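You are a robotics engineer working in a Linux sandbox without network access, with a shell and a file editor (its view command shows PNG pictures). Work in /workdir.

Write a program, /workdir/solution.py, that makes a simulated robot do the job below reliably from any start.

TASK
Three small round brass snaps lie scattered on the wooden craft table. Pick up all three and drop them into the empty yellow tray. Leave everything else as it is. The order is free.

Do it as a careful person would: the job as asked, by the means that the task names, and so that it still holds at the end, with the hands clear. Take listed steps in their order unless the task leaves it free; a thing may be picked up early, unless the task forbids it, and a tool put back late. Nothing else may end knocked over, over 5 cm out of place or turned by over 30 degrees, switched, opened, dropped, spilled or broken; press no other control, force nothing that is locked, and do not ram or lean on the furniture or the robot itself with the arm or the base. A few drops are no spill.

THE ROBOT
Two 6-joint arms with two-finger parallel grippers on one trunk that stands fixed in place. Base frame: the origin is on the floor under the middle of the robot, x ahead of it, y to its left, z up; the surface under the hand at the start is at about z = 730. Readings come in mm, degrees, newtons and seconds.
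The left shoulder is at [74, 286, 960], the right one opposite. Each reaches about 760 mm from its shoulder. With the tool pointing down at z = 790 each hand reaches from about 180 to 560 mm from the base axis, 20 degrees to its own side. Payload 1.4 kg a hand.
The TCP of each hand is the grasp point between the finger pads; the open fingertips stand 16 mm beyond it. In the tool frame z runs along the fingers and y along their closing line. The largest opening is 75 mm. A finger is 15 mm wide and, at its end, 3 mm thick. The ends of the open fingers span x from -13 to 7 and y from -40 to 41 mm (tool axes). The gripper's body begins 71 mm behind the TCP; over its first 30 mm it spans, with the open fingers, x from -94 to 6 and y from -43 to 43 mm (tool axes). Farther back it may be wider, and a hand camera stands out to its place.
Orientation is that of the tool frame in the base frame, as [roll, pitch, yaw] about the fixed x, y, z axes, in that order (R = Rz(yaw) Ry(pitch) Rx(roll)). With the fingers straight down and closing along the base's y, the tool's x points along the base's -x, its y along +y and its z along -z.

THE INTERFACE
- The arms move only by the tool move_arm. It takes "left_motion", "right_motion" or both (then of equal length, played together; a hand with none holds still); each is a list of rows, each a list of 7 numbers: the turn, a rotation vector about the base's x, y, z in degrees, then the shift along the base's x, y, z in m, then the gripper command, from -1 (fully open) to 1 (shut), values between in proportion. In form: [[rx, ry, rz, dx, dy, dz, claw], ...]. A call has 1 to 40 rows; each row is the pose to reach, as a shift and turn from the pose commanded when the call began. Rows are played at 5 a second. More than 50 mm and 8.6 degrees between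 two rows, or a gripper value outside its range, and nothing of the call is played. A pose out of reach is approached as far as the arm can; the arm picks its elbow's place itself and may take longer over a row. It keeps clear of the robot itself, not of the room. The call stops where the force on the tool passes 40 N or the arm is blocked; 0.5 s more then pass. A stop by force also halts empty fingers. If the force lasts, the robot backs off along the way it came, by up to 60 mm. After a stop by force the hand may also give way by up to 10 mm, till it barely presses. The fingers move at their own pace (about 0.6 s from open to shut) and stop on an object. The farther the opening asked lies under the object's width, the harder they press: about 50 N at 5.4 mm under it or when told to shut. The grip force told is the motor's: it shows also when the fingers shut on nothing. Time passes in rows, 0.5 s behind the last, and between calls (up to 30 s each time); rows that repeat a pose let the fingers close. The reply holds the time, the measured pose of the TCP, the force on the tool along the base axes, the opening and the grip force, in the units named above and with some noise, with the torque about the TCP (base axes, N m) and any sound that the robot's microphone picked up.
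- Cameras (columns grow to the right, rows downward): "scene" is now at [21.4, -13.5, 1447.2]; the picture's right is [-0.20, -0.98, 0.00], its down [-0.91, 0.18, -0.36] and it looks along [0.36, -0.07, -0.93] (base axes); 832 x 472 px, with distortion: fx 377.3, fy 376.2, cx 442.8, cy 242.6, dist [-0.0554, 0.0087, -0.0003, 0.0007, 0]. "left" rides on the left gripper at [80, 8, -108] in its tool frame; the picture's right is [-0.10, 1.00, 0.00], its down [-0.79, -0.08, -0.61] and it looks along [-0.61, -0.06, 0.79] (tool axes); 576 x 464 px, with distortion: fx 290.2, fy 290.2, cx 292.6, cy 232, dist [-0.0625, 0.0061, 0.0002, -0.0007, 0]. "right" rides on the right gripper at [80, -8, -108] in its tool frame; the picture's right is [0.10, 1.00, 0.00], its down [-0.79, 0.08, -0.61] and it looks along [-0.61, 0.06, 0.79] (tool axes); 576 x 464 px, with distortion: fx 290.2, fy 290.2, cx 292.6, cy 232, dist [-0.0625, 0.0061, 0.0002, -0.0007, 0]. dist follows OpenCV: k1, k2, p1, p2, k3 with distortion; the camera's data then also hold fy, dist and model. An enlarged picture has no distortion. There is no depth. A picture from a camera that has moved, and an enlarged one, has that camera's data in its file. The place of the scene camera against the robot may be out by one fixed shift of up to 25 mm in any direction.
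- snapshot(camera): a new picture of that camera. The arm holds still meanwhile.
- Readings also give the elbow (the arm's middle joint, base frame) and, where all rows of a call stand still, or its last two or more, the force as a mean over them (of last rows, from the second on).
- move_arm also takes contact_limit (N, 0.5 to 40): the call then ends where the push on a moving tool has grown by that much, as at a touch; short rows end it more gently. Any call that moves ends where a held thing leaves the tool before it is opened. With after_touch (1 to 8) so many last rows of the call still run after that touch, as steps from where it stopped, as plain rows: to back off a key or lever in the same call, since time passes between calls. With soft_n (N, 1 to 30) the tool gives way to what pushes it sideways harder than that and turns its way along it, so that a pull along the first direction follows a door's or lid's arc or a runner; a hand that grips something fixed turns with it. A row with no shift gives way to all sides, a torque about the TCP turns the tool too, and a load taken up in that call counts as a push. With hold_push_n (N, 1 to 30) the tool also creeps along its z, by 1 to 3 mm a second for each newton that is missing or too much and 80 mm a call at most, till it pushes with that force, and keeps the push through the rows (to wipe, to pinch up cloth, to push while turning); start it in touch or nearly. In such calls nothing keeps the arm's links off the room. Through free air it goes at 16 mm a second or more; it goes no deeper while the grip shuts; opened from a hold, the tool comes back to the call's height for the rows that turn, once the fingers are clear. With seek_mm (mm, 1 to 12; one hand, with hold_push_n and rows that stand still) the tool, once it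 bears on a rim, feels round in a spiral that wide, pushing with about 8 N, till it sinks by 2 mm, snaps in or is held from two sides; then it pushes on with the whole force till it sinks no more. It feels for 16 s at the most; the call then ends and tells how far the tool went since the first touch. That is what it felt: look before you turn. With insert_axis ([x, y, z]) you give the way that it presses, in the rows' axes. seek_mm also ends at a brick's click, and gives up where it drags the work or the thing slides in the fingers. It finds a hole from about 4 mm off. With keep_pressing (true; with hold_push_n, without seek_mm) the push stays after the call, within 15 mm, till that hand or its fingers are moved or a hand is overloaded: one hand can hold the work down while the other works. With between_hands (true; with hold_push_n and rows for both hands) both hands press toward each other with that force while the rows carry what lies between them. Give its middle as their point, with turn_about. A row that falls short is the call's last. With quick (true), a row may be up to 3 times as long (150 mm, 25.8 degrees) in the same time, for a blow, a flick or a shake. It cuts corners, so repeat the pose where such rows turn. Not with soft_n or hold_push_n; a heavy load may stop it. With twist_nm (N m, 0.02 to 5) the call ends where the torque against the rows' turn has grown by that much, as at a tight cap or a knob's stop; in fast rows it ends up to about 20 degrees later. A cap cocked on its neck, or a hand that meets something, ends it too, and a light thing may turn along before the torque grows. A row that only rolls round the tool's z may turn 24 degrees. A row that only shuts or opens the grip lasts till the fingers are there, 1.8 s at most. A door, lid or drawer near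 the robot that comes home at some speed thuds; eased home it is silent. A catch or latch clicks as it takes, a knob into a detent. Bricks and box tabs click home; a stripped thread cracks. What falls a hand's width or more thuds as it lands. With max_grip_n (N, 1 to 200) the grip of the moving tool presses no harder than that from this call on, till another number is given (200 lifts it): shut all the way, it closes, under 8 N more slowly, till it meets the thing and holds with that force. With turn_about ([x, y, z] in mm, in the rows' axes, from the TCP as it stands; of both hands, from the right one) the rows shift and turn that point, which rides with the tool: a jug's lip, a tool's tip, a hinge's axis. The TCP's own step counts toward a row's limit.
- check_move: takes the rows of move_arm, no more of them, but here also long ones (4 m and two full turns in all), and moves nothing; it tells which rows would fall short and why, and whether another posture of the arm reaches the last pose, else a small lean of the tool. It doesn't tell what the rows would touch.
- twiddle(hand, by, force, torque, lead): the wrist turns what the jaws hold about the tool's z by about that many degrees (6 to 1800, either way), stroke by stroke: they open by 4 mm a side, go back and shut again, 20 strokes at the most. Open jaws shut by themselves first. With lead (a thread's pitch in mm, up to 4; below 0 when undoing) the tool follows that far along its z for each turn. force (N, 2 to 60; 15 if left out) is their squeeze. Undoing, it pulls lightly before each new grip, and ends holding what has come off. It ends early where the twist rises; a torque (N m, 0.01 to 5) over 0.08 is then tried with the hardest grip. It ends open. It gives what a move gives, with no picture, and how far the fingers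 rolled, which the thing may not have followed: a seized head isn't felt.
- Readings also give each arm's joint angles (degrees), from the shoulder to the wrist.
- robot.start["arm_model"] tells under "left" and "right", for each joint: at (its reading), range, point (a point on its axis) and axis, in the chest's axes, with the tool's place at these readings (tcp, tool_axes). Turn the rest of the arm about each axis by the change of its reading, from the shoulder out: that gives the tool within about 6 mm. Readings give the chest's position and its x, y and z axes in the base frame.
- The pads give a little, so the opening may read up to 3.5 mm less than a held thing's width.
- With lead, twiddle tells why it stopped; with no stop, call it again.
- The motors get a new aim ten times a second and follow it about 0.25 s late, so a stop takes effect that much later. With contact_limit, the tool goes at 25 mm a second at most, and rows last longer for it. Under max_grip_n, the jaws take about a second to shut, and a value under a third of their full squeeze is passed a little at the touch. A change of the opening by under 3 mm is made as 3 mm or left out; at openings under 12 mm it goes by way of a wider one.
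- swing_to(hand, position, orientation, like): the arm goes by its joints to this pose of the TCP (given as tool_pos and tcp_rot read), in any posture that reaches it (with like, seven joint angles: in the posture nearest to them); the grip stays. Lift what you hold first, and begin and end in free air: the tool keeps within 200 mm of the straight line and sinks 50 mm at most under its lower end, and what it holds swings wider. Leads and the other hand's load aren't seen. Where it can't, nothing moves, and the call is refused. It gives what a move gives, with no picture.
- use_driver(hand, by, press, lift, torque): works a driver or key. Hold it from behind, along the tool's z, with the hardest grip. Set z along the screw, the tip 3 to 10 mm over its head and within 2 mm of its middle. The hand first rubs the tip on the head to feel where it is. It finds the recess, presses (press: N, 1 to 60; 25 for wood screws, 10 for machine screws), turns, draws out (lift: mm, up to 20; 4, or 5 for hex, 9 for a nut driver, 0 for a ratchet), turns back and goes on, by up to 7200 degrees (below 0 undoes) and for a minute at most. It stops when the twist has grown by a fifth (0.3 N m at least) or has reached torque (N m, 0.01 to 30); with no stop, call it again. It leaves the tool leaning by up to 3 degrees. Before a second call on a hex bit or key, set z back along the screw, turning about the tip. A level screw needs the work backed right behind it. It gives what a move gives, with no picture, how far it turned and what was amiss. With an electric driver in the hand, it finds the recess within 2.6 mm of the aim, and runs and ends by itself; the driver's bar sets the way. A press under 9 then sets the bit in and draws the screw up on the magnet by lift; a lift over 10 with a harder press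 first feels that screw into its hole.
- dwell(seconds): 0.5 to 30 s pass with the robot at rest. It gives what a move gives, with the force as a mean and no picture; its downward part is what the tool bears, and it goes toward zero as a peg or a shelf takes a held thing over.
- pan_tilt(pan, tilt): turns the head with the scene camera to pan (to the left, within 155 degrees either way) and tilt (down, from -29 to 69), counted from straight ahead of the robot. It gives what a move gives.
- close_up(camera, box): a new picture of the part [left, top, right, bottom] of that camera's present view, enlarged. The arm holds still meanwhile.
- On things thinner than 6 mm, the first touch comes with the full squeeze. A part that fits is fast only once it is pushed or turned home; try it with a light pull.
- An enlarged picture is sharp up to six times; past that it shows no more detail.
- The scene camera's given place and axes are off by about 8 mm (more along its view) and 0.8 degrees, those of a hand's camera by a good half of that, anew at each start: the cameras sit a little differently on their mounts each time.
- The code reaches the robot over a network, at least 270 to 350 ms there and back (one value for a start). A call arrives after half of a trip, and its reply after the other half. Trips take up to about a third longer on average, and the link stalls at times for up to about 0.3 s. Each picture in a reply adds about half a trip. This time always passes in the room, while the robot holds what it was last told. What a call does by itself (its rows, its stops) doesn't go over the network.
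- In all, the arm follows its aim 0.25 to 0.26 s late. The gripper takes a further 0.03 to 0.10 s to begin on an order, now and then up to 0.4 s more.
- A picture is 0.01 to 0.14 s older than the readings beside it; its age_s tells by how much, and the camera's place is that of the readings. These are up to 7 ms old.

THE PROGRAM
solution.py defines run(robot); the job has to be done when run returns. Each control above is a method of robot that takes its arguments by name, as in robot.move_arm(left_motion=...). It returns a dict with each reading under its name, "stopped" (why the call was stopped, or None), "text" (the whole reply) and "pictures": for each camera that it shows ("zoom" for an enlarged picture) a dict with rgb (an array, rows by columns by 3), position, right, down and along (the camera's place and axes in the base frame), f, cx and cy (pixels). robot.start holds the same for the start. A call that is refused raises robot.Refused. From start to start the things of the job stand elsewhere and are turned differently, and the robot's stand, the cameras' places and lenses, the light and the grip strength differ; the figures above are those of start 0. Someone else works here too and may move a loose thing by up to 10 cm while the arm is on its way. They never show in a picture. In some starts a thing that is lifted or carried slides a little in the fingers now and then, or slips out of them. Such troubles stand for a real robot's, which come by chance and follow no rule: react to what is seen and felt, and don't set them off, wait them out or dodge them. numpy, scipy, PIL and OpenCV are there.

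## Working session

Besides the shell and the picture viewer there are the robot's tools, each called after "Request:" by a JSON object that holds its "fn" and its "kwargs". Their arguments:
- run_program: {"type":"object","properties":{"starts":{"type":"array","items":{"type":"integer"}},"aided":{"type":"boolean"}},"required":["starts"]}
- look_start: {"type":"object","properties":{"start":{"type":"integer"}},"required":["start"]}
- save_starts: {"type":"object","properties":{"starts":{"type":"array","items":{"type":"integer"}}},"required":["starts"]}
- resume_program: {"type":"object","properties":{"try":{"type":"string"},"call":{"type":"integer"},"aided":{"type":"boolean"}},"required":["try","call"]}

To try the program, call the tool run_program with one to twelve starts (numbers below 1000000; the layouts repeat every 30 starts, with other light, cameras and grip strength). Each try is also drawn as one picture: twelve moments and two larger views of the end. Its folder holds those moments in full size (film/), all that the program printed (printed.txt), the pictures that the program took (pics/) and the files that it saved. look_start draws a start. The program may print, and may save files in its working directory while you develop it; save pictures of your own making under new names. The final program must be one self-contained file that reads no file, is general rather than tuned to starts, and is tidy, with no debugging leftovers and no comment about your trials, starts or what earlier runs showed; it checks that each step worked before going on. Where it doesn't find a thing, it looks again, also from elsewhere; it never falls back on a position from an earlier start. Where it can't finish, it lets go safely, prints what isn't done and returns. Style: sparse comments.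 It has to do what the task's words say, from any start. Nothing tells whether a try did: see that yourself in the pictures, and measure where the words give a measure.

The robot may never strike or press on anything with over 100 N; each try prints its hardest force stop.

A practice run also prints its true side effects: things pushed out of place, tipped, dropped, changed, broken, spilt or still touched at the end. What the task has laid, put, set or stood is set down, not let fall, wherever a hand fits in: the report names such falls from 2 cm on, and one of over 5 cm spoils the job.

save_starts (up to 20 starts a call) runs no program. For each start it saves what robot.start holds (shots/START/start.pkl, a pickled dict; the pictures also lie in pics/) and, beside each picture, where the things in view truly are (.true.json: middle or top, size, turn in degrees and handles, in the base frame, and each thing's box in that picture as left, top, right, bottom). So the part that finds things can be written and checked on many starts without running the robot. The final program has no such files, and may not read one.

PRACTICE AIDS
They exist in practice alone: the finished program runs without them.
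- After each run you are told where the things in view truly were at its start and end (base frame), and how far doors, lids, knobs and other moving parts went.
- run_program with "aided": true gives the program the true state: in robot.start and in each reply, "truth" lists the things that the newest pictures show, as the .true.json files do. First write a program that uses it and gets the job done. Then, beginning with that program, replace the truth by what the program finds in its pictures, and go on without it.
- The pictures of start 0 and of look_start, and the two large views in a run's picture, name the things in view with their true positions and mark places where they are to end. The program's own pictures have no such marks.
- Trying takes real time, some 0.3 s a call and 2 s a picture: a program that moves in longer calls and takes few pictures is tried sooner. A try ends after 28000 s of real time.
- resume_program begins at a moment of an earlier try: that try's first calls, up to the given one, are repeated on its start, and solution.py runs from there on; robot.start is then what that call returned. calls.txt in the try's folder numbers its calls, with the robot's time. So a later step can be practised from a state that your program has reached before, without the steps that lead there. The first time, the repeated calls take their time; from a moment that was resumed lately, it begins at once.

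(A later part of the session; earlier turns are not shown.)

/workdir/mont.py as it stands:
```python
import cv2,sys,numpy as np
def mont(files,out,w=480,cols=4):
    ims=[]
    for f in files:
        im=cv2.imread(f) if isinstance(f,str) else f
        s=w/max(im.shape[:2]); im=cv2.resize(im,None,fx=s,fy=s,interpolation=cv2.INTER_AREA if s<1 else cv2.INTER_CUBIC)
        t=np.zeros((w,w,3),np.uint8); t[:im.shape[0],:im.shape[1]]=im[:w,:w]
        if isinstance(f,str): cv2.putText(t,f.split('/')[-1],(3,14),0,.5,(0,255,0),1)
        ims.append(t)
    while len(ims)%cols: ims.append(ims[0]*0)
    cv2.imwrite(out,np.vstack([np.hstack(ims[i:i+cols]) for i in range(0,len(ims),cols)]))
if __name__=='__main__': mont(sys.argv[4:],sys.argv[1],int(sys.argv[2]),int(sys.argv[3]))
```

View /tmp/a.png

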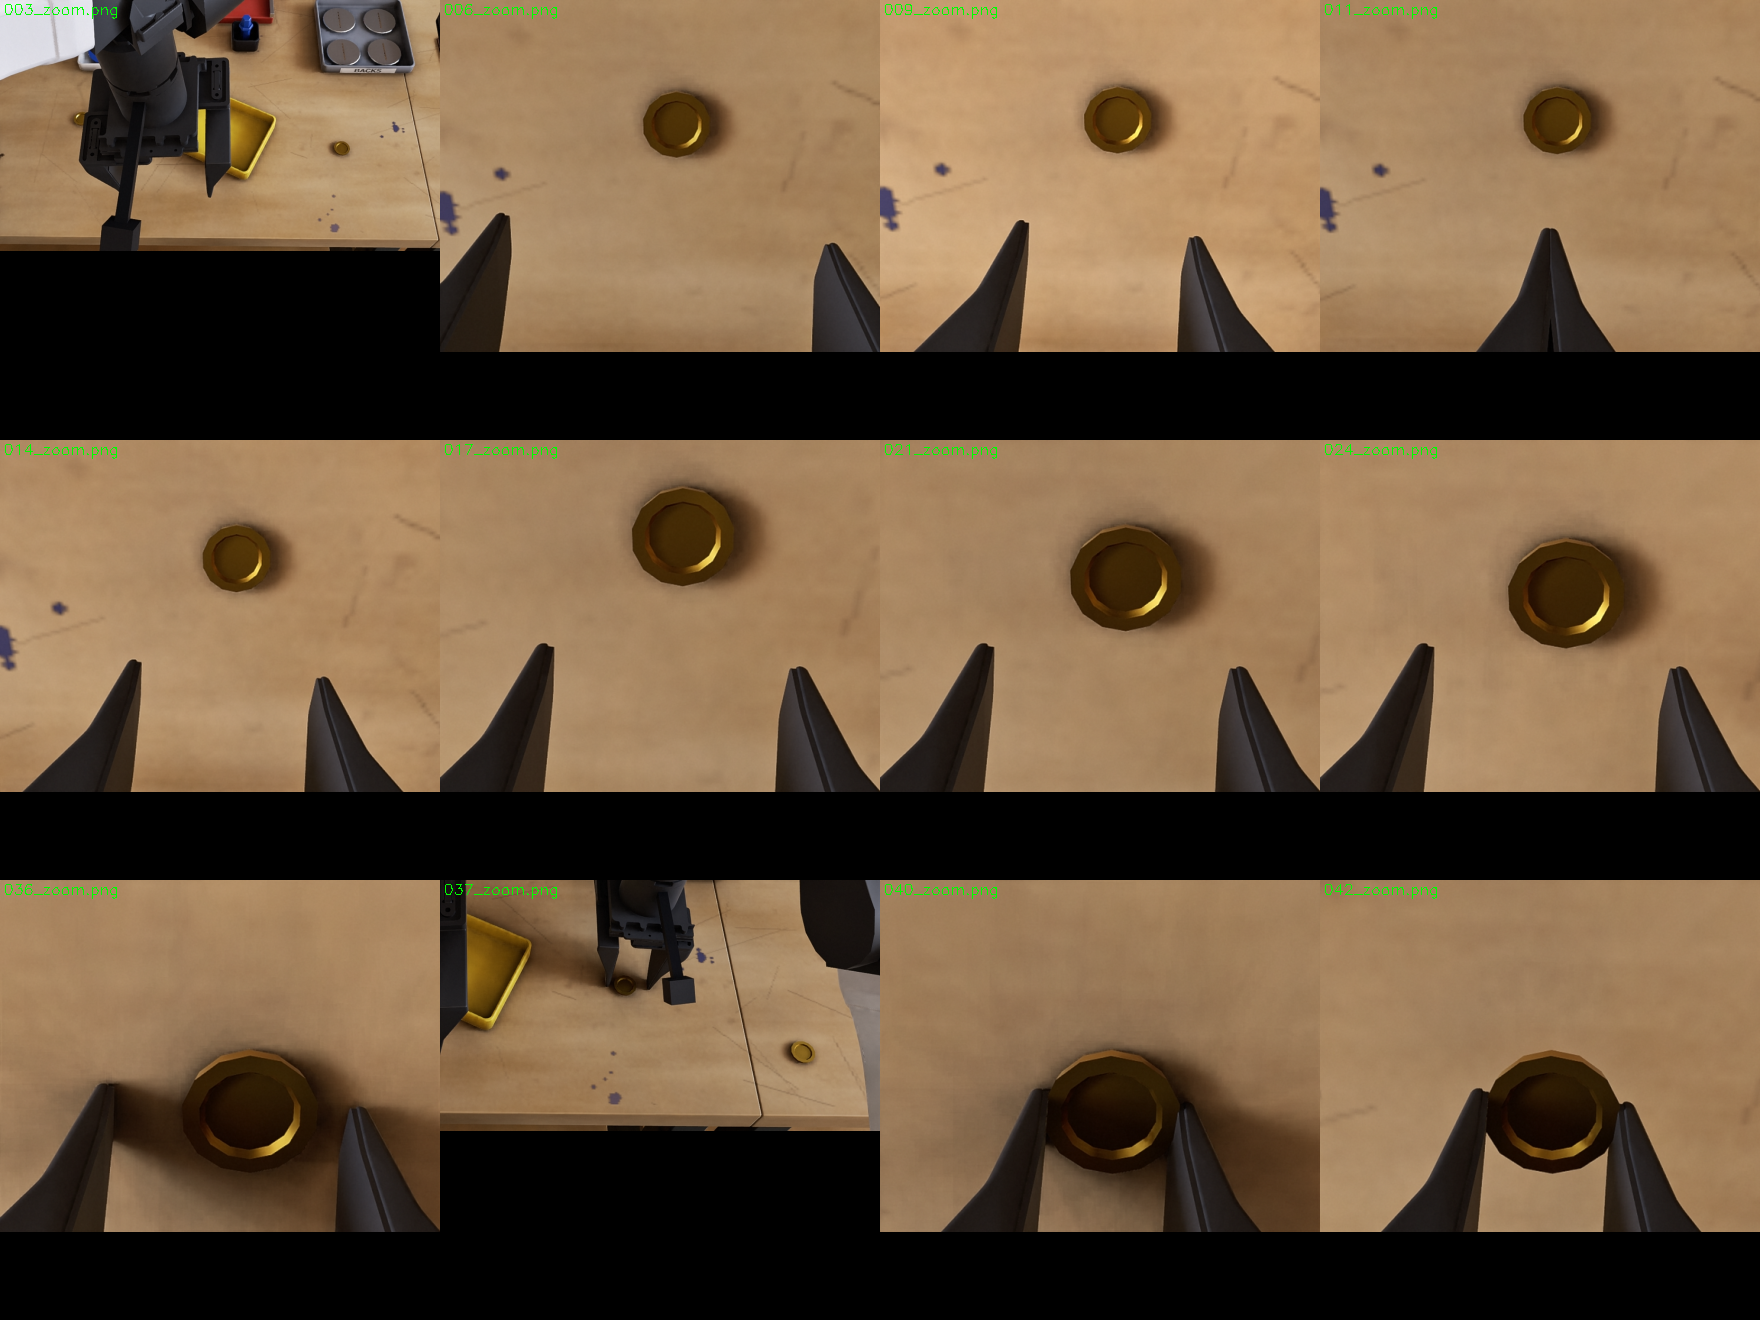

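```bash
cd /workdir; cat > solution.py <<'E'
import numpy as np, pickle
from scipy.spatial.transform import Rotation as Rot
LOG=[]
def run(robot):
    def call(name,**k):
        r=getattr(robot,name)(**k); LOG.append((name,k,r))
        print('>>',name,{a:(b if 'motion' not in a else (len(b),np.round(b[-1],4).tolist())) for a,b in k.items()},list(r.get('pictures',{})))
        print('   ',[r.get(a) for a in('time_s','stopped','right_tool_pos','right_tcp_rot','right_contact_force','right_opening','right_finger_force','right_joint angles')], [l for l in r['text'].split('\n') if not l.startswith(('right_','left_','time'))])
        return r
    s=robot.start
    call('pan_tilt',pan=0,tilt=55)
    call('swing_to',hand='left',position=[280,470,960],orientation=[180,0,180])
    z=np.array([.75,.55,.36]);z/=np.linalg.norm(z)
    P=np.array([330,-40,1130.])
    y=P-np.array([35,0,1465.]);y/=np.linalg.norm(y); z=z-y*(y@z); z/=np.linalg.norm(z)
    for sg in(1,-1):
        R=np.c_[np.cross(sg*y,z),sg*y,z]
        try:
            r=call('swing_to',hand='right',position=P.tolist(),orientation=Rot.from_matrix(R).as_euler('xyz',degrees=True).tolist())
            break
        except robot.Refused as e: print(e)
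    call('move_arm',right_motion=[[0,0,0,0,0,0,1]]*3)
    p=call('snapshot',camera='scene')['pictures']['scene']
    c=np.array([p['right'],p['down'],p['along']])@(P-p['position']);u,v=p['f']*c[0]/c[2]+p['cx'],p['f']*c[1]/c[2]+p['cy']
    call('close_up',camera='scene',box=[int(u-70),int(v-40),int(u+70),int(v+80)])
    call('close_up',camera='scene',box=[int(u-40),int(v-35),int(u+40),int(v+35)])
    pickle.dump(LOG,open('log.pkl','wb'))
E
```

```text
(no output)
```

Request:
{"fn": "run_program", "kwargs": {"starts": [0]}}

```text
start 0: the program ran to its end; ended at 8 s after 8 calls; force stops 0; side effects: none; picture: runs/004_start0/film.png
truly, at the start (base frame, mm): brass snap middle [492.0, 209.0, 732.0], turned 62.0 degrees; badge tray middle [466.0, -8.0, 742.0], turned 64.0 degrees; brass snap middle [443.0, -193.0, 732.0], turned -138.0 degrees; brass snap middle [367.0, -366.0, 732.0], turned -154.0 degrees; pin back middle [626.0, -284.0, 736.0], turned 0.0 degrees; pin back middle [625.0, -215.0, 736.0], turned 0.0 degrees; leather tag middle [631.0, -400.0, 731.0], turned 0.0 degrees; pin back tray middle [660.0, -250.0, 740.0], turned -90.0 degrees; leather tag middle [631.0, -455.0, 731.0], turned 4.0 degrees; pin back middle [695.0, -286.0, 736.0], turned 0.0 degrees; leather tag middle [631.0, -510.0, 731.0], turned 8.0 degrees; pin back middle [696.0, -216.0, 736.0], turned 0.0 degrees; plotter pen middle [650.0, -50.0, 763.0], turned 0.0 degrees; pen cup middle [650.0, -50.0, 745.0], turned 0.0 degrees
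truly, at the end (base frame, mm): brass snap middle [492.0, 209.0, 732.0], turned 62.0 degrees; badge tray middle [466.0, -8.0, 742.0], turned 64.0 degrees; brass snap middle [443.0, -193.0, 732.0], turned -138.0 degrees; brass snap middle [367.0, -366.0, 732.0], turned -154.0 degrees; pin back middle [626.0, -284.0, 736.0], turned 0.0 degrees; pin back middle [625.0, -215.0, 736.0], turned 0.0 degrees; leather tag middle [631.0, -400.0, 731.0], turned 0.0 degrees; pin back tray middle [660.0, -250.0, 740.0], turned -90.0 degrees; leather tag middle [631.0, -455.0, 731.0], turned 4.0 degrees; pin back middle [695.0, -286.0, 736.0], turned 0.0 degrees; leather tag middle [631.0, -510.0, 731.0], turned 8.0 degrees; pin back middle [696.0, -216.0, 736.0], turned 0.0 degrees; thread cone middle [630.0, 550.0, 762.0], turned 0.0 degrees; plotter pen middle [650.0, -50.0, 763.0], turned 0.0 degrees; full bobbin middle [645.0, 418.0, 740.0], turned 0.0 degrees; pen cup middle [650.0, -50.0, 745.0], turned 0.0 degrees
>> pan_tilt {'pan': 0, 'tilt': 55} []
    [1.4, None, [362.5, -299.8, 946.5], [179.6, 0.3, -179.6], [-0.1, -0.7, 0.4], 74.9, 0.1, [-0.1, 16.4, 0.0, 93.3, 70.0, 89.6, -0.5]] ['chest position: [0.1, 0.0, 960.1]', 'chest axes: [[1.0, 0.0, 0.0], [0.0, 1.0, 0.0], [0.0, 0.0, 1.0]]', 'head pan, tilt: [-0.1, 55.1]']
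>> swing_to {'hand': 'left', 'position': [280, 470, 960], 'orientation': [180, 0, 180]} []
    [3.4, None, [362.5, -299.9, 946.5], [179.6, 0.3, -179.6], [0.7, -0.4, 0.1], 74.9, 0.1, [-0.1, 16.4, 0.0, 93.3, 70.0, 89.6, -0.5]] ['chest position: [0.1, 0.1, 960.1]', 'chest axes: [[1.0, 0.0001, 0.0], [-0.0001, 1.0, 0.0], [0.0, 0.0, 1.0]]', 'head pan, tilt: [-0.1, 55.1]']
it found no way there; nothing moved
it found no way there; nothing moved
>> move_arm {'right_motion': (3, [0, 0, 0, 0, 0, 0, 1])} []
    [6.1, None, [362.4, -299.9, 946.5], [179.6, 0.3, -179.6], [0.5, 0.1, 0.1], 0.0, 37.0, [-0.1, 16.4, 0.0, 93.3, 70.0, 89.6, -0.5]] ["right joints allow a turn about the tool's z of: [120.0, -120.0]", 'chest position: [0.1, 0.0, 960.1]', 'chest axes: [[1.0, 0.0, 0.0], [0.0, 1.0, 0.0], [0.0, 0.0, 1.0]]', 'head pan, tilt: [-0.1, 55.1]']
>> snapshot {'camera': 'scene'} ['scene']
    [None, None, None, None, None, None, None, None] ['taken']
>> close_up {'camera': 'scene', 'box': [406, 168, 546, 288]} ['zoom']
    [None, None, None, None, None, None, None, None] ['3.91 times; it has an f, cx and cy of its own']
>> close_up {'camera': 'scene', 'box': [436, 173, 516, 243]} ['zoom']
    [None, None, None, None, None, None, None, None] ['6.73 times; it has an f, cx and cy of its own']
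```

```bash
cd /workdir; cat > kin.py <<'E'
import numpy as np,pickle
from scipy.spatial.transform import Rotation as Rot
np.set_printoptions(precision=1,suppress=True,linewidth=200)
class Kin:
    def __init__(s,st,side):
        m=st['arm_model'][side]; k=[i for i,a in enumerate(m['axis']) if np.linalg.norm(a)>.5]
        s.k=k;s.q0=np.array(m['at'])[k];s.lim=np.array(m['range'])[k];s.pt=np.array(m['point'])[k]+st['chest position'];s.ax=np.array(m['axis'])[k]
        s.tcp=np.array(m['tcp'])+st['chest position'];s.R=np.array(m['tool_axes']).T
    def fk(s,q):
        R=np.eye(3);t=np.zeros(3);P=[];A=[]
        for p,a,d in zip(s.pt,s.ax,np.radians(q-s.q0)):
            P.append(R@p+t);A.append(R@a);r=Rot.from_rotvec(a*d).as_matrix();t=t+R@(p-r@p);R=R@r
        return R@s.tcp+t,R@s.R,np.array(P),np.array(A)
    def ik(s,p,R,q=None):
        q=s.q0.copy() if q is None else q.copy()
        for _ in range(60):
            x,Q,P,A=s.fk(q);e=np.r_[p-x,200*Rot.from_matrix(R@Q.T).as_rotvec()]
            if np.linalg.norm(e)<.3:return q
            J=np.r_[np.cross(A,x-P).T,200*A.T];d=np.degrees(J.T@np.linalg.solve(J@J.T+25*np.eye(6),e))
            q=np.clip(q+d*min(1,20/abs(d).max()),s.lim[:,0],s.lim[:,1])
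if __name__=='__main__':
    st=pickle.load(open('shots/0/start.pkl','rb'));K=Kin(st,'right')
    for r in(260,300,400,450,480,500,520,540,560,580,600,620,650):
        print(r,end=' ')
        for t in(0,10,20,30,40):
            R=Rot.from_euler('y',-t,degrees=True).as_matrix()@np.diag([-1,1,-1.])
            q=K.ik(np.array([60+r,-300,730.])-16*R[:,2],R);print(None if q is None else q[1:4].round(),end=' ')
        print()
    for P in([330,-40,1130],[400,-100,1100],[450,-100,1050],[400,0,1000],[500,-100,1100]):
      for az in(0,30,60,90):
        P=np.array(P,float);z=np.array([np.cos(np.radians(az)),np.sin(np.radians(az)),0])
        y=P-np.array([35,0,1465.]);y/=np.linalg.norm(y); z=z-y*(y@z); z/=np.linalg.norm(z)
        for sg in(1,-1):
            R=np.c_[np.cross(sg*y,z),sg*y,z];q=K.ik(P,R)
            if q is not None:print(P,az,sg,q,Rot.from_matrix(R).as_euler('xyz',degrees=True))
E
python3 kin.py
```

```text
260 [ 30. 127.  23.] [ 23. 138.   9.] [ 18. 149.  -7.] [ 16. 160. -26.] [ 21. 170. -51.] 
300 [ 36. 116.  28.] [ 29. 128.  13.] [ 23. 140.  -3.] [ 21. 151. -21.] [ 23. 160. -43.] 
400 [53. 83. 44.] [44. 99. 27.] [ 38. 113.   9.] [ 33. 125.  -9.] [ 32. 136. -29.] 
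450 [64. 60. 56.] [53. 81. 36.] [45. 98. 17.] [ 40. 111.  -2.] [ 38. 123. -21.] 
480 [75. 38. 67.] [60. 68. 42.] [51. 87. 22.] [ 45. 102.   3.] [ 42. 115. -17.] 
500 None [65. 57. 48.] [55. 79. 26.] [48. 96.  6.] [ 45. 109. -14.] 
520 None [72. 43. 55.] [59. 71. 30.] [52. 89. 10.] [ 48. 103. -10.] 
540 None None [64. 60. 35.] [55. 81. 14.] [51. 96. -7.] 
560 None None [71. 47. 42.] [60. 72. 18.] [54. 89. -3.] 
580 None None [82. 24. 54.] [64. 63. 23.] [58. 81.  1.] 
600 None None None [70. 50. 29.] [62. 73.  5.] 
620 None None None [80. 32. 39.] [67. 63. 10.] 
650 None None None None [76. 44. 20.] 
[ 330.  -40. 1130.] 60 -1 [ 20.5 -12.7 143.2 -57.3  42.3  62.2] [ 75.4  39.4 150. ]
[ 330.  -40. 1130.] 90 -1 [ 17.9  -7.4 119.9 -12.   21.6  38.7] [ 95.1  41.4 180. ]
[ 400. -100. 1100.] 60 -1 [  6.    0.  135.8 -61.   29.4  57.7] [ 79.5  45.1 150. ]
[ 400. -100. 1100.] 90 -1 [  6.    3.5 107.9   8.2  15.8  15.8] [101.  45. 180.]
[ 450. -100. 1050.] 60 -1 [  5.1  19.  128.9 -75.9  27.9  60.8] [ 78.3  44.6 150. ]
[ 450. -100. 1050.] 90 -1 [  5.1  17.1 103.8  -1.1  13.8  15.4] [ 99.7  45.  180. ]
[ 400.    0. 1000.] 90 -1 [ 19.7  26.3 119.7 -56.   19.6  51.9] [ 90.   38.1 180. ]
[ 500. -100. 1100.] 60 -1 [  4.3  22.7 110.  -64.1  24.8  57.6] [ 75.9  51.1 150. ]
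[ 500. -100. 1100.] 90 -1 [ 4.6 24.3 83.2  8.6 13.5 12.3] [ 99.6  51.9 180. ]
```

```bash
cd /workdir; python3 - <<'E'
s=open('solution.py').read()
a=s.index("    z=np.array([.75");b=s.index("    call('move_arm',right_motion=[[0,0,0,0,0,0,1]]")
s=s[:a]+"""    P=np.array([330,-40,1130.])
    r=call('swing_to',hand='right',position=P.tolist(),orientation=[95.1,41.4,180])
"""+s[b:]
s=s.replace("[int(u-70),int(v-40),int(u+70),int(v+80)]","[int(u-30),int(v-80),int(u+140),int(v+50)]").replace("[int(u-40),int(v-35),int(u+40),int(v+35)]","[int(u-40),int(v-35),int(u+50),int(v+35)]")
s=s.replace("    pickle.dump","""    call('swing_to',hand='right',position=P.tolist(),orientation=Rot.from_matrix(Rot.from_euler('xyz',[95.1,41.4,180],degrees=True).as_matrix()@Rot.from_euler('z',90,degrees=True).as_matrix()).as_euler('xyz',degrees=True).tolist())
    call('move_arm',right_motion=[[0,0,0,0,0,0,0]]*3)
    call('close_up',camera='scene',box=[int(u-30),int(v-65),int(u+140),int(v+65)])
    pickle.dump""")
open('solution.py','w').write(s)
E
```

```text
(no output)
```

Request:
{"fn": "run_program", "kwargs": {"starts": [0]}}

```text
start 0: the program crashed; ended at 10 s after 8 calls; force stops 0; side effects: none; picture: runs/005_start0/film.png
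truly, at the start (base frame, mm): brass snap middle [492.0, 209.0, 732.0], turned 62.0 degrees; badge tray middle [466.0, -8.0, 742.0], turned 64.0 degrees; brass snap middle [443.0, -193.0, 732.0], turned -138.0 degrees; brass snap middle [367.0, -366.0, 732.0], turned -154.0 degrees; pin back middle [626.0, -284.0, 736.0], turned 0.0 degrees; pin back middle [625.0, -215.0, 736.0], turned 0.0 degrees; leather tag middle [631.0, -400.0, 731.0], turned 0.0 degrees; pin back tray middle [660.0, -250.0, 740.0], turned -90.0 degrees; leather tag middle [631.0, -455.0, 731.0], turned 4.0 degrees; pin back middle [695.0, -286.0, 736.0], turned 0.0 degrees; leather tag middle [631.0, -510.0, 731.0], turned 8.0 degrees; pin back middle [696.0, -216.0, 736.0], turned 0.0 degrees; plotter pen middle [650.0, -50.0, 763.0], turned 0.0 degrees; pen cup middle [650.0, -50.0, 745.0], turned 0.0 degrees
truly, at the end (base frame, mm): brass snap middle [492.0, 209.0, 732.0], turned 62.0 degrees; badge tray middle [466.0, -8.0, 742.0], turned 64.0 degrees; brass snap middle [443.0, -193.0, 732.0], turned -138.0 degrees; brass snap middle [367.0, -366.0, 732.0], turned -154.0 degrees; thread cone middle [630.0, 550.0, 762.0], turned 0.0 degrees; full bobbin middle [645.0, 418.0, 740.0], turned 0.0 degrees; empty bobbin middle [645.0, 370.0, 740.0], turned 0.0 degrees
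 [-0.1, 16.4, 0.0, 93.3, 70.0, 89.6, -0.5]] ['chest position: [0.1, 0.1, 960.1]', 'chest axes: [[1.0, 0.0001, 0.0], [-0.0001, 1.0, 0.0], [0.0, 0.0, 1.0]]', 'head pan, tilt: [-0.1, 55.1]']
>> swing_to {'hand': 'right', 'position': [330.0, -40.0, 1130.0], 'orientation': [95.1, 41.4, 180]} []
    [5.0, None, [333.1, -39.4, 1130.6], [95.1, 41.8, 179.7], [2.3, 0.0, 1.7], 74.9, 0.1, [17.8, -7.0, 0.0, 119.5, -12.3, 21.8, 38.6]] ['chest position: [0.0, 0.0, 960.1]', 'chest axes: [[1.0, 0.0, 0.0], [0.0, 1.0, 0.0], [0.0, 0.0, 1.0]]', 'head pan, tilt: [-0.1, 55.1]']
>> move_arm {'right_motion': (3, [0, 0, 0, 0, 0, 0, 1])} []
    [7.3, None, [331.3, -39.8, 1129.0], [95.2, 41.2, 180.0], [-0.2, -0.2, -0.2], 0.0, 36.9, [17.8, -7.1, 0.0, 119.8, -12.0, 21.5, 38.7]] ["right joints allow a turn about the tool's z of: [80.0, -160.0]", 'chest position: [0.1, 0.0, 960.1]', 'chest axes: [[1.0, 0.0, 0.0], [0.0, 1.0, 0.0], [0.0, 0.0, 1.0]]', 'head pan, tilt: [-0.1, 55.1]']
>> snapshot {'camera': 'scene'} ['scene']
    [None, None, None, None, None, None, None, None] ['taken']
>> close_up {'camera': 'scene', 'box': [446, 128, 616, 258]} ['zoom']
    [None, None, None, None, None, None, None, None] ['3.58 times; it has an f, cx and cy of its own']
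>> close_up {'camera': 'scene', 'box': [436, 173, 526, 243]} ['zoom']
    [None, None, None, None, None, None, None, None] ['6.73 times; it has an f, cx and cy of its own']
Traceback (most recent call last):
  File "solution.py", line 20, in run
    call('swing_to',hand='right',position=P.tolist(),orientation=Rot.from_matrix(Rot.from_euler('xyz',[95.1,41.4,180],degrees=True).as_matrix()@Rot.from_euler('z',90,degrees=True).as_matrix()).as_euler('xyz',degrees=True).tolist())
    ~~~~^^^^^^^^^^^^^^^^^^^^^^^^^^^^^^^^^^^^^^^^^^^^^^^^^^^^^^^^^^^^^^^^^^^^^^^^^^^^^^^^^^^^^^^^^^^^^^^^^^^^^^^^^^^^^^^^^^^^^^^^^^^^^^^^^^^^^^^^^^^^^^^^^^^^^^^^^^^^^^^^^^^^^^^^^^^^^^^^^^^^^^^^^^^^^^^^^^^^^^^^^^^^^^^^^^^^^^^^^^^^^^^
  File "solution.py", line 6, in call
    r=getattr(robot,name)(**k); LOG.append((name,k,r))
Refused: it found no way there; nothing moved
```

```bash
cd /workdir; d=$(ls -d runs/* | tail -1); python3 mont.py /tmp/a.png 700 2 $d/pics/*zoom.png $d/pics/00[1-9]_scene.png; cat $d/pics/*zoom.json
```

```text
{"position": [46.3, -0.1, 1466.5], "right": [-0.0013, -1.0, 0.0], "down": [-0.8198, 0.0011, -0.5727], "along": [0.5727, -0.0007, -0.8198], "f": 1350.0, "cx": 95.6, "cy": 417.6, "age_s": 0.028}{"position": [46.3, -0.1, 1466.5], "right": [-0.0013, -1.0, 0.0], "down": [-0.8198, 0.0011, -0.5727], "along": [0.5727, -0.0007, -0.8198], "f": 2537.7, "cx": 157.8, "cy": 471.0, "age_s": 0.034}
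```

View /tmp/a.png

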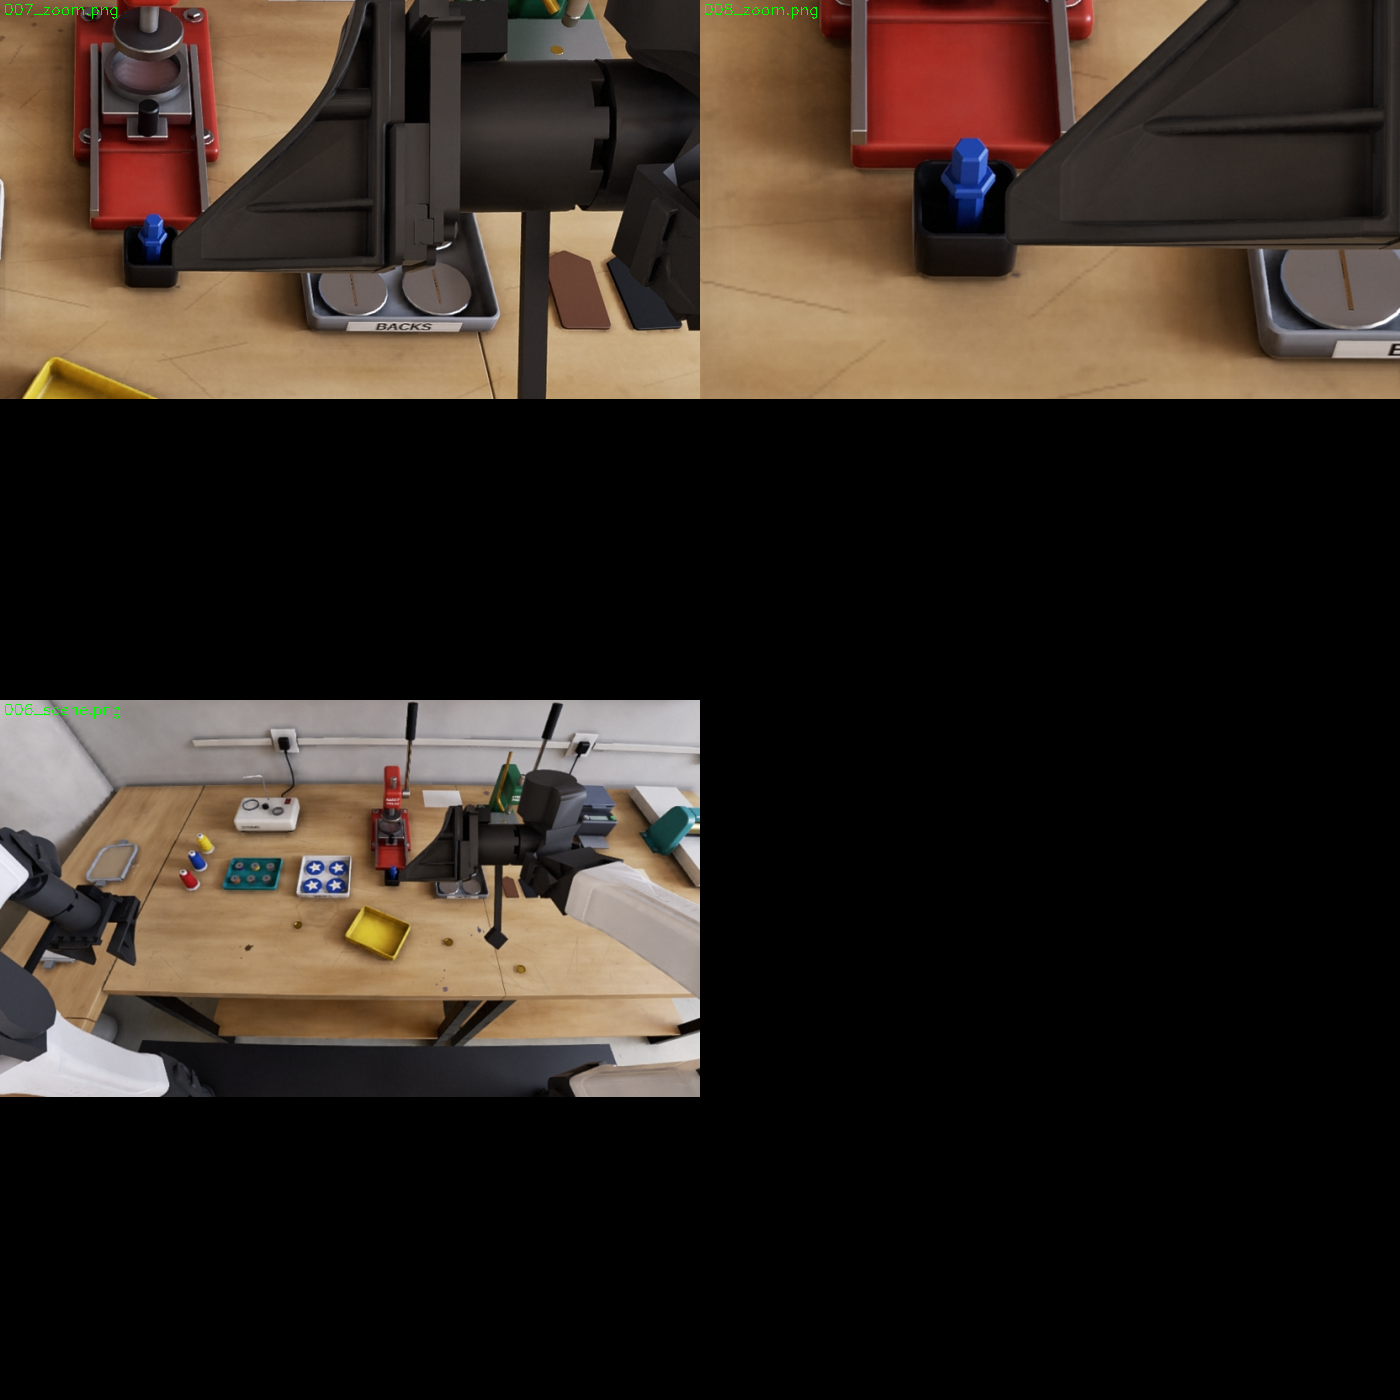

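```bash
cd /workdir; cat > feat.py <<'E'
import json,pickle,numpy as np,cv2,glob
from mont import mont
def Y(rgb):
    l=np.log(cv2.GaussianBlur(rgb.astype(np.float32),(0,0),.7)+8);return 2*l[...,1]-l[...,0]-l[...,2]
ims=[]
for i in range(40):
    s=pickle.load(open(f'shots/{i}/start.pkl','rb'))
    for c in('right',):
        for t in json.load(open(f'shots/{i}/pics/000_{c}.true.json'))['things']:
            if t['name']=='brass snap' and 'box' in t:
                b=t['box'];u,v=(b[0]+b[2])/2,(b[1]+b[3])/2
                p=cv2.getRectSubPix(s['pictures'][c]['rgb'],(40,40),(u,v));y=Y(p);y-=np.median(y)
                ims+= [p[...,::-1],cv2.applyColorMap(np.clip(60+y*200,0,255).astype(np.uint8),cv2.COLORMAP_INFERNO)]
for f in sorted(glob.glob('runs/003_start0/pics/0[23]*zoom.png')):
    p=cv2.imread(f);y=Y(p[...,::-1]);y-=np.median(y);ims+=[p,cv2.applyColorMap(np.clip(60+y*200,0,255).astype(np.uint8),cv2.COLORMAP_INFERNO)]
mont(ims[:-8],'/tmp/a.png',70,22);mont(ims[-8:],'/tmp/b.png',380,4)
E
python3 feat.py; python3 -c "
import cv2,numpy as np
a=cv2.imread('/tmp/a.png');b=cv2.imread('/tmp/b.png');cv2.imwrite('/tmp/a.png',np.vstack([a[:,:1520],b]))"
```

```text
(no output)
```

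View /tmp/a.png

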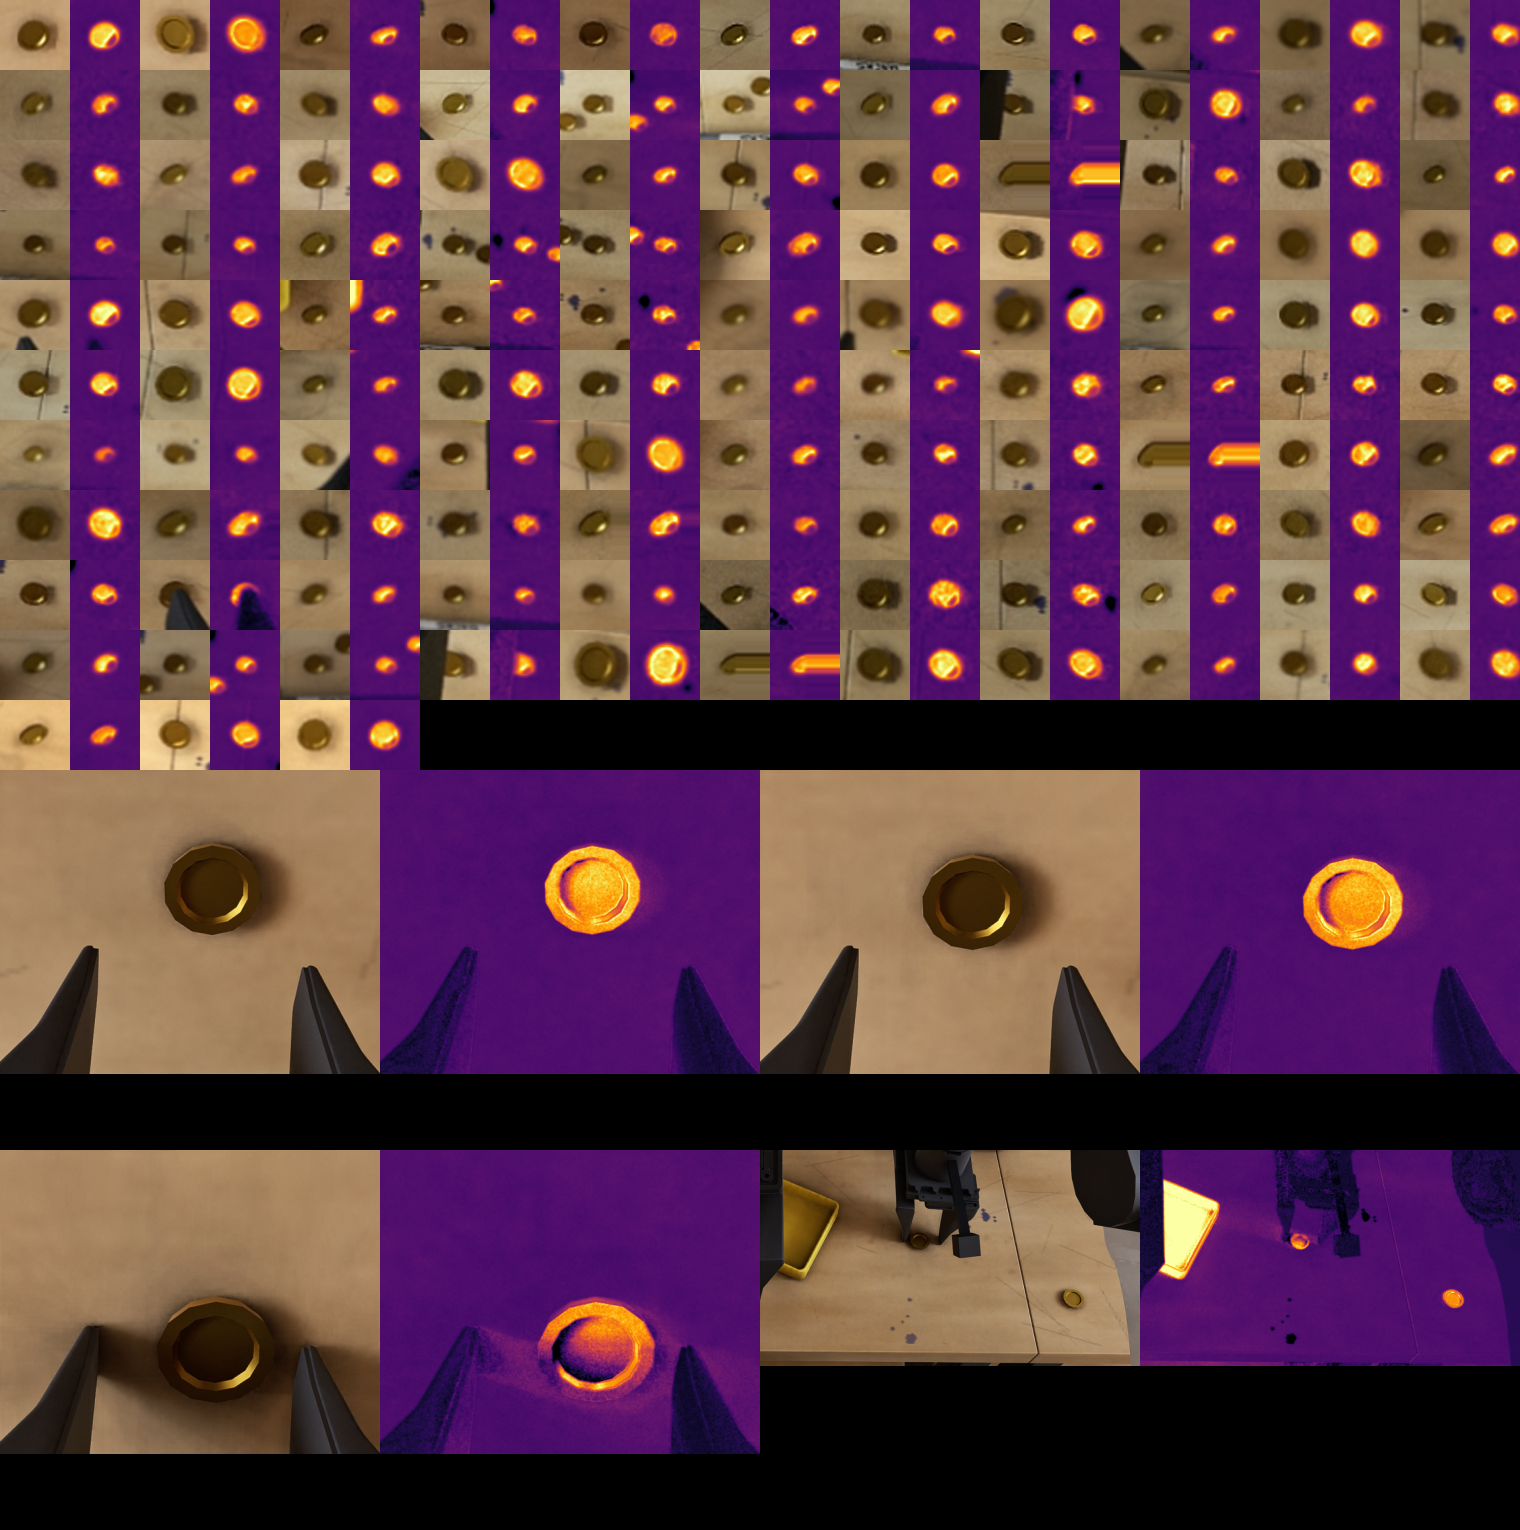

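```bash
cd /workdir; cat > vis.py <<'E'
import cv2
import numpy as np
from scipy.ndimage import gaussian_filter1d, map_coordinates
from scipy.optimize import least_squares
from scipy.spatial.transform import Rotation

TABLE_Z = 730.0
SNAP_R, SNAP_H = 11.85, 4.0
UP = np.array([0.0, 0.0, 1.0])


def unit(v):
    return v / np.linalg.norm(v, axis=-1, keepdims=True)


class View:
    """A picture with its camera."""

    def __init__(self, pic):
        self.rgb = np.asarray(pic["rgb"], np.float32)
        self.origin = np.array(pic["position"], float)
        self.axes = np.array([pic["right"], pic["down"], pic["along"]], float)
        self.focal = np.array([pic["f"], pic.get("fy", pic["f"])], float)
        self.centre = np.array([pic["cx"], pic["cy"]], float)
        self.radial = np.array(pic.get("dist", [0, 0]), float)[:2]
        self.size = np.array(self.rgb.shape[1::-1])

    def _stretch(self, xy):
        r2 = np.minimum((xy ** 2).sum(-1, keepdims=True), 3.0)
        return 1 + self.radial[0] * r2 + self.radial[1] * r2 ** 2

    def project(self, points):
        c = (np.asarray(points, float) - self.origin) @ self.axes.T
        xy = c[..., :2] / np.maximum(c[..., 2:], 1e-3)
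        return xy * self._stretch(xy) * self.focal + self.centre

    def rays(self, pixels):
        seen = xy = (np.asarray(pixels, float) - self.centre) / self.focal
        for _ in range(6):
            xy = seen / self._stretch(xy)
        return xy @ self.axes[:2] + self.axes[2]

    def sample(self, image, pixels):
        return map_coordinates(image, [pixels[..., 1], pixels[..., 0]], order=1, mode="nearest")


def yellowness(rgb):
    log = np.log(rgb + 8.0)
    return 2 * log[..., 1] - log[..., 0] - log[..., 2]


def wood_colour(rgb):
    px = rgb.reshape(-1, 3)[::5] + 8.0
    rg, gb = np.log(px[:, 0] / px[:, 1]), np.log(px[:, 1] / px[:, 2])
    like = (rg > 0.03) & (rg < 0.55) & (gb > 0.12) & (gb < 0.8) & (px[:, 0] > 60)
    return np.median(px[like], axis=0) - 8.0 if like.sum() > 50 else np.array([170.0, 135.0, 90.0])


def disc(radius):
    n = int(np.ceil(radius))
    return (np.hypot(*np.mgrid[-n:n + 1, -n:n + 1]) <= radius).astype(np.float32)


def local_mean(image, kernel):
    return cv2.filter2D(image.astype(np.float32), -1, kernel / kernel.sum(), borderType=cv2.BORDER_CONSTANT)


class Plan:
    """A picture redrawn from above on a level plane; rows run along x, columns along y."""

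    def __init__(self, view, low, high, z, cell=1.0):
        self.low, self.cell = np.array(low, float), cell
        x, y = np.meshgrid(np.arange(low[0], high[0], cell), np.arange(low[1], high[1], cell), indexing="ij")
        self.xy = np.dstack([x, y])
        uv = view.project(np.dstack([x, y, np.full_like(x, z)])).astype(np.float32)
        self.seen = ((uv >= 0) & (uv <= view.size - 1)).all(-1)
        self.rgb = cv2.remap(cv2.GaussianBlur(view.rgb, (0, 0), 0.7), uv, None, cv2.INTER_LINEAR)
        wood = wood_colour(self.rgb)
        self.yellow = np.where(self.seen, yellowness(self.rgb) - yellowness(wood), 0)
        rel = np.log((self.rgb + 8.0) / (wood + 8.0))
        warmth = rel[..., 0] - rel[..., 2]
        self.light = rel[..., 0]
        self.wood = self.seen & (abs(self.yellow) < 0.16) & (warmth > -0.25) & (warmth < 0.6) & (self.light > -1.5)
        self.brass = (self.yellow > 0.16) & (self.rgb[..., 0] > 0.9 * self.rgb[..., 1])

    def snap_spots(self):
        """Brass spots of a snap's size that lie on wood, best first."""
        core, outer = disc(10 / self.cell), disc(22 / self.cell)
        gap = disc(16 / self.cell)
        ring = outer - np.pad(gap, (len(outer) - len(gap)) // 2)
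        strength = np.clip(self.yellow / 0.4, 0, 1) * self.brass
        filled, around = local_mean(strength, core), local_mean(self.wood, ring)
        score = filled - local_mean(strength, ring)
        peak = (score == cv2.dilate(score, disc(12 / self.cell).astype(np.uint8))) & (score > 0.3) & (around > 0.4)
        spots = []
        for i, j in sorted(np.argwhere(peak), key=lambda ij: -score[ij[0], ij[1]]):
            if all(np.linalg.norm(self.xy[i, j] - s) > 16 for s, _ in spots):
                spots.append((self.xy[i, j], (score[i, j], around[i, j])))
        return spots


def outline_error(view, rays, middle, up):
    """How far each ray passes outside a snap with this middle and axis."""
    side = view.origin - middle
    rise = rays @ up
    foot = side - (side @ up / rise)[:, None] * rays
    drift = rays / rise[:, None] - up
    h = np.clip(-(foot * drift).sum(1) / ((drift ** 2).sum(1) + 1e-9), -SNAP_H / 2, SNAP_H / 2)
    return np.linalg.norm(foot + h[:, None] * drift, axis=1) - SNAP_R


def fit_snap(view, guess, up=UP, dbg=None):
    """The snap's middle from its outline, and the share of the outline that agrees."""
    rel = cv2.GaussianBlur(view.rgb, (0, 0), 1.0) / wood_colour(view.rgb)
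    tint = rel[..., 1] - 0.5 * (rel[..., 0] + rel[..., 2])
    yellow = np.clip(yellowness(cv2.GaussianBlur(view.rgb, (0, 0), 1.2)) - yellowness(wood_colour(view.rgb)), 0, 0.5)
    angle = np.linspace(0, 2 * np.pi, 96, endpoint=False)
    across = unit(np.cross(up, [0, 1, 0]))
    spokes = np.outer(np.cos(angle), across) + np.outer(np.sin(angle), np.cross(up, across))
    middle = np.array(guess, float)
    for span in (4.5, 2.5, 1.5):
        slant = (view.origin - middle) / ((view.origin - middle) @ up) - up
        rim = SNAP_R + abs(spokes @ slant) * SNAP_H / 2
        radii = rim[:, None] + np.arange(-span - 2, span + 2, 0.1)
        uv = view.project(middle + radii[..., None] * spokes[:, None])
        profile = view.sample(yellow, uv)
        total = np.cumsum(profile, axis=1)
        inside = (total[:, 20:-20] - total[:, 10:-30]) / 10
        outside = (total[:, 39:-1] - total[:, 20:-20]) / 19
        step = inside - 1.5 * outside
        at = step.argmax(1) + 20
        clear = step.max(1) > 0.08
        slope = -gaussian_filter1d(view.sample(tint, uv), 1.5, axis=1, order=1)
        near = abs(np.arange(slope.shape[1]) - at[:, None]) <= 4
        at = np.where(near, slope, -np.inf).argmax(1)
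        if clear.sum() < 30:
            return middle, 0.0
        edge = uv[np.arange(len(at)), at][clear]
        rays = view.rays(edge)
        fit = least_squares(lambda m: outline_error(view, rays, m, up), middle, loss="cauchy", f_scale=0.25)
        middle = fit.x
    if dbg is not None:
        dbg.update(edge=edge, res=fit.fun, rays=rays)
    return middle, (abs(fit.fun) < 0.5).sum() / len(angle)
E
cat > t1.py <<'E'
import pickle,time
from vis import *
from mont import mont
np.set_printoptions(precision=2,suppress=True,linewidth=200)
L=pickle.load(open('runs/003_start0/log.pkl','rb'));ims=[]
for n,k,r in L:
    if 'right_tool_pos' in r: last=r
    if n=='close_up' and k['camera']=='right':
        v=View(r['pictures']['zoom']);t=time.time()
        P=Plan(v,(380,-260),(520,-130),732);sp=P.snap_spots()
        if not sp: print('none');continue
        d={};m,q=fit_snap(v,np.r_[sp[0][0],732],dbg=d)
        f=least_squares(lambda p:outline_error(v,d['rays'],p[:3],unit(np.r_[p[3:],1])),np.r_[m,0,0],loss='cauchy',f_scale=.25)
        print(v.rgb.shape,last['right_tool_pos'],last['right_tcp_rot'],sp,m,round(q,2),f.x[:3],np.degrees(f.x[3:]),round(time.time()-t,2))
        im=v.rgb[...,::-1].astype(np.uint8).copy()
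        for e,x in zip(d['edge'],d['res']): cv2.circle(im,tuple(e.round().astype(int)),0,(0,255,0) if abs(x)<.5 else (0,0,255),-1)
        ims.append(cv2.getRectSubPix(im,(220,220),tuple(v.project(m))))
mont(ims,'/tmp/a.png',440,4)
E
python3 t1.py
```

```text
(461, 576, 3) [441.0, -194.3, 833.3] [179.4, 0.3, -179.5] [(array([ 448., -189.]), (np.float32(0.9990852), np.float32(1.0)))] [ 453.66 -187.69  720.44] 0.96 [ 452.17 -187.96  724.1 ] [6.68 0.71] 0.1
(461, 576, 3) [442.2, -194.3, 833.4] [179.6, 0.5, -179.5] [(array([ 448., -190.]), (np.float32(0.99919724), np.float32(1.0)))] [ 453.43 -187.76  720.69] 0.99 [ 451.86 -188.04  724.62] [7.21 0.89] 0.06
(461, 576, 3) [442.7, -194.2, 831.9] [179.6, 0.3, -179.5] [(array([ 450., -188.]), (np.float32(0.9952745), np.float32(1.0)))] [ 453.2  -187.84  720.66] 0.98 [ 451.75 -188.11  724.36] [6.75 0.98] 0.06
(461, 576, 3) [443.9, -193.8, 831.7] [179.5, 0.6, -179.5] [(array([ 448., -189.]), (np.float32(0.999779), np.float32(1.0)))] [ 453.44 -187.68  720.82] 0.98 [ 451.95 -187.95  724.57] [6.79 0.91] 0.07
(461, 576, 3) [445.7, -193.0, 805.8] [179.3, 1.3, -179.5] [(array([ 449., -187.]), (np.float32(0.99511814), np.float32(1.0)))] [ 453.07 -187.8   720.95] 0.93 [ 451.4  -188.09  724.66] [6.16 1.08] 0.06
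(461, 576, 3) [445.2, -193.0, 784.8] [179.4, 1.1, -179.5] [(array([ 448., -187.]), (np.float32(0.9806902), np.float32(1.0)))] [ 452.48 -187.45  721.18] 0.95 [ 450.62 -187.77  724.91] [6.39 1.17] 0.06
(461, 576, 3) [446.1, -192.8, 776.0] [179.4, 1.2, -179.5] [(array([ 448., -188.]), (np.float32(0.95827687), np.float32(1.0)))] [ 451.94 -187.63  721.48] 0.92 [ 450.1  -187.96  725.07] [6.51 0.8 ] 0.06
(461, 576, 3) [446.4, -192.5, 744.8] [179.4, 1.2, -179.5] [(array([ 444., -188.]), (np.float32(0.6904532), np.float32(0.9277778)))] [ 450.92 -187.75  722.42] 0.5 [ 449.09 -188.15  725.64] [-2.98  9.32] 0.06
(461, 576, 3) [446.1, -194.7, 744.4] [-179.8, 0.9, -179.4] [(array([ 442., -194.]), (np.float32(0.5495103), np.float32(0.8972222)))] [ 459.47 -192.07  705.95] 0.49 [ 455.92 -192.65  711.53] [ 5.05 -0.28] 0.13Traceback (most recent call last):
  File "/workdir/t1.py", line 13, in <module>
    f=least_squares(lambda p:outline_error(v,d['rays'],p[:3],unit(np.r_[p[3:],1])),np.r_[m,0,0],loss='cauchy',f_scale=.25)
    return func(*args, **kwargs)
    vector_fun = VectorFunction(
        fun_wrapped,
    ...<6 lines>...
        workers=workers
    )
    self._update_fun()
    ~~~~~~~~~~~~~~~~^^
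    self.f = self.fun_wrapped(xp_copy(self.x))
             ~~~~~~~~~~~~~~~~^^^^^^^^^^^^^^^^^
    return np.atleast_1d(self.fun(x))
                         ~~~~~~~~^^^
    return self.f(x, *self.args, **self.kwargs)
           ~~~~~~^^^^^^^^^^^^^^^^^^^^^^^^^^^^^^
  File "/workdir/t1.py", line 13, in <lambda>
    f=least_squares(lambda p:outline_error(v,d['rays'],p[:3],unit(np.r_[p[3:],1])),np.r_[m,0,0],loss='cauchy',f_scale=.25)
                                             ~^^^^^^^^
KeyError: 'rays'
```

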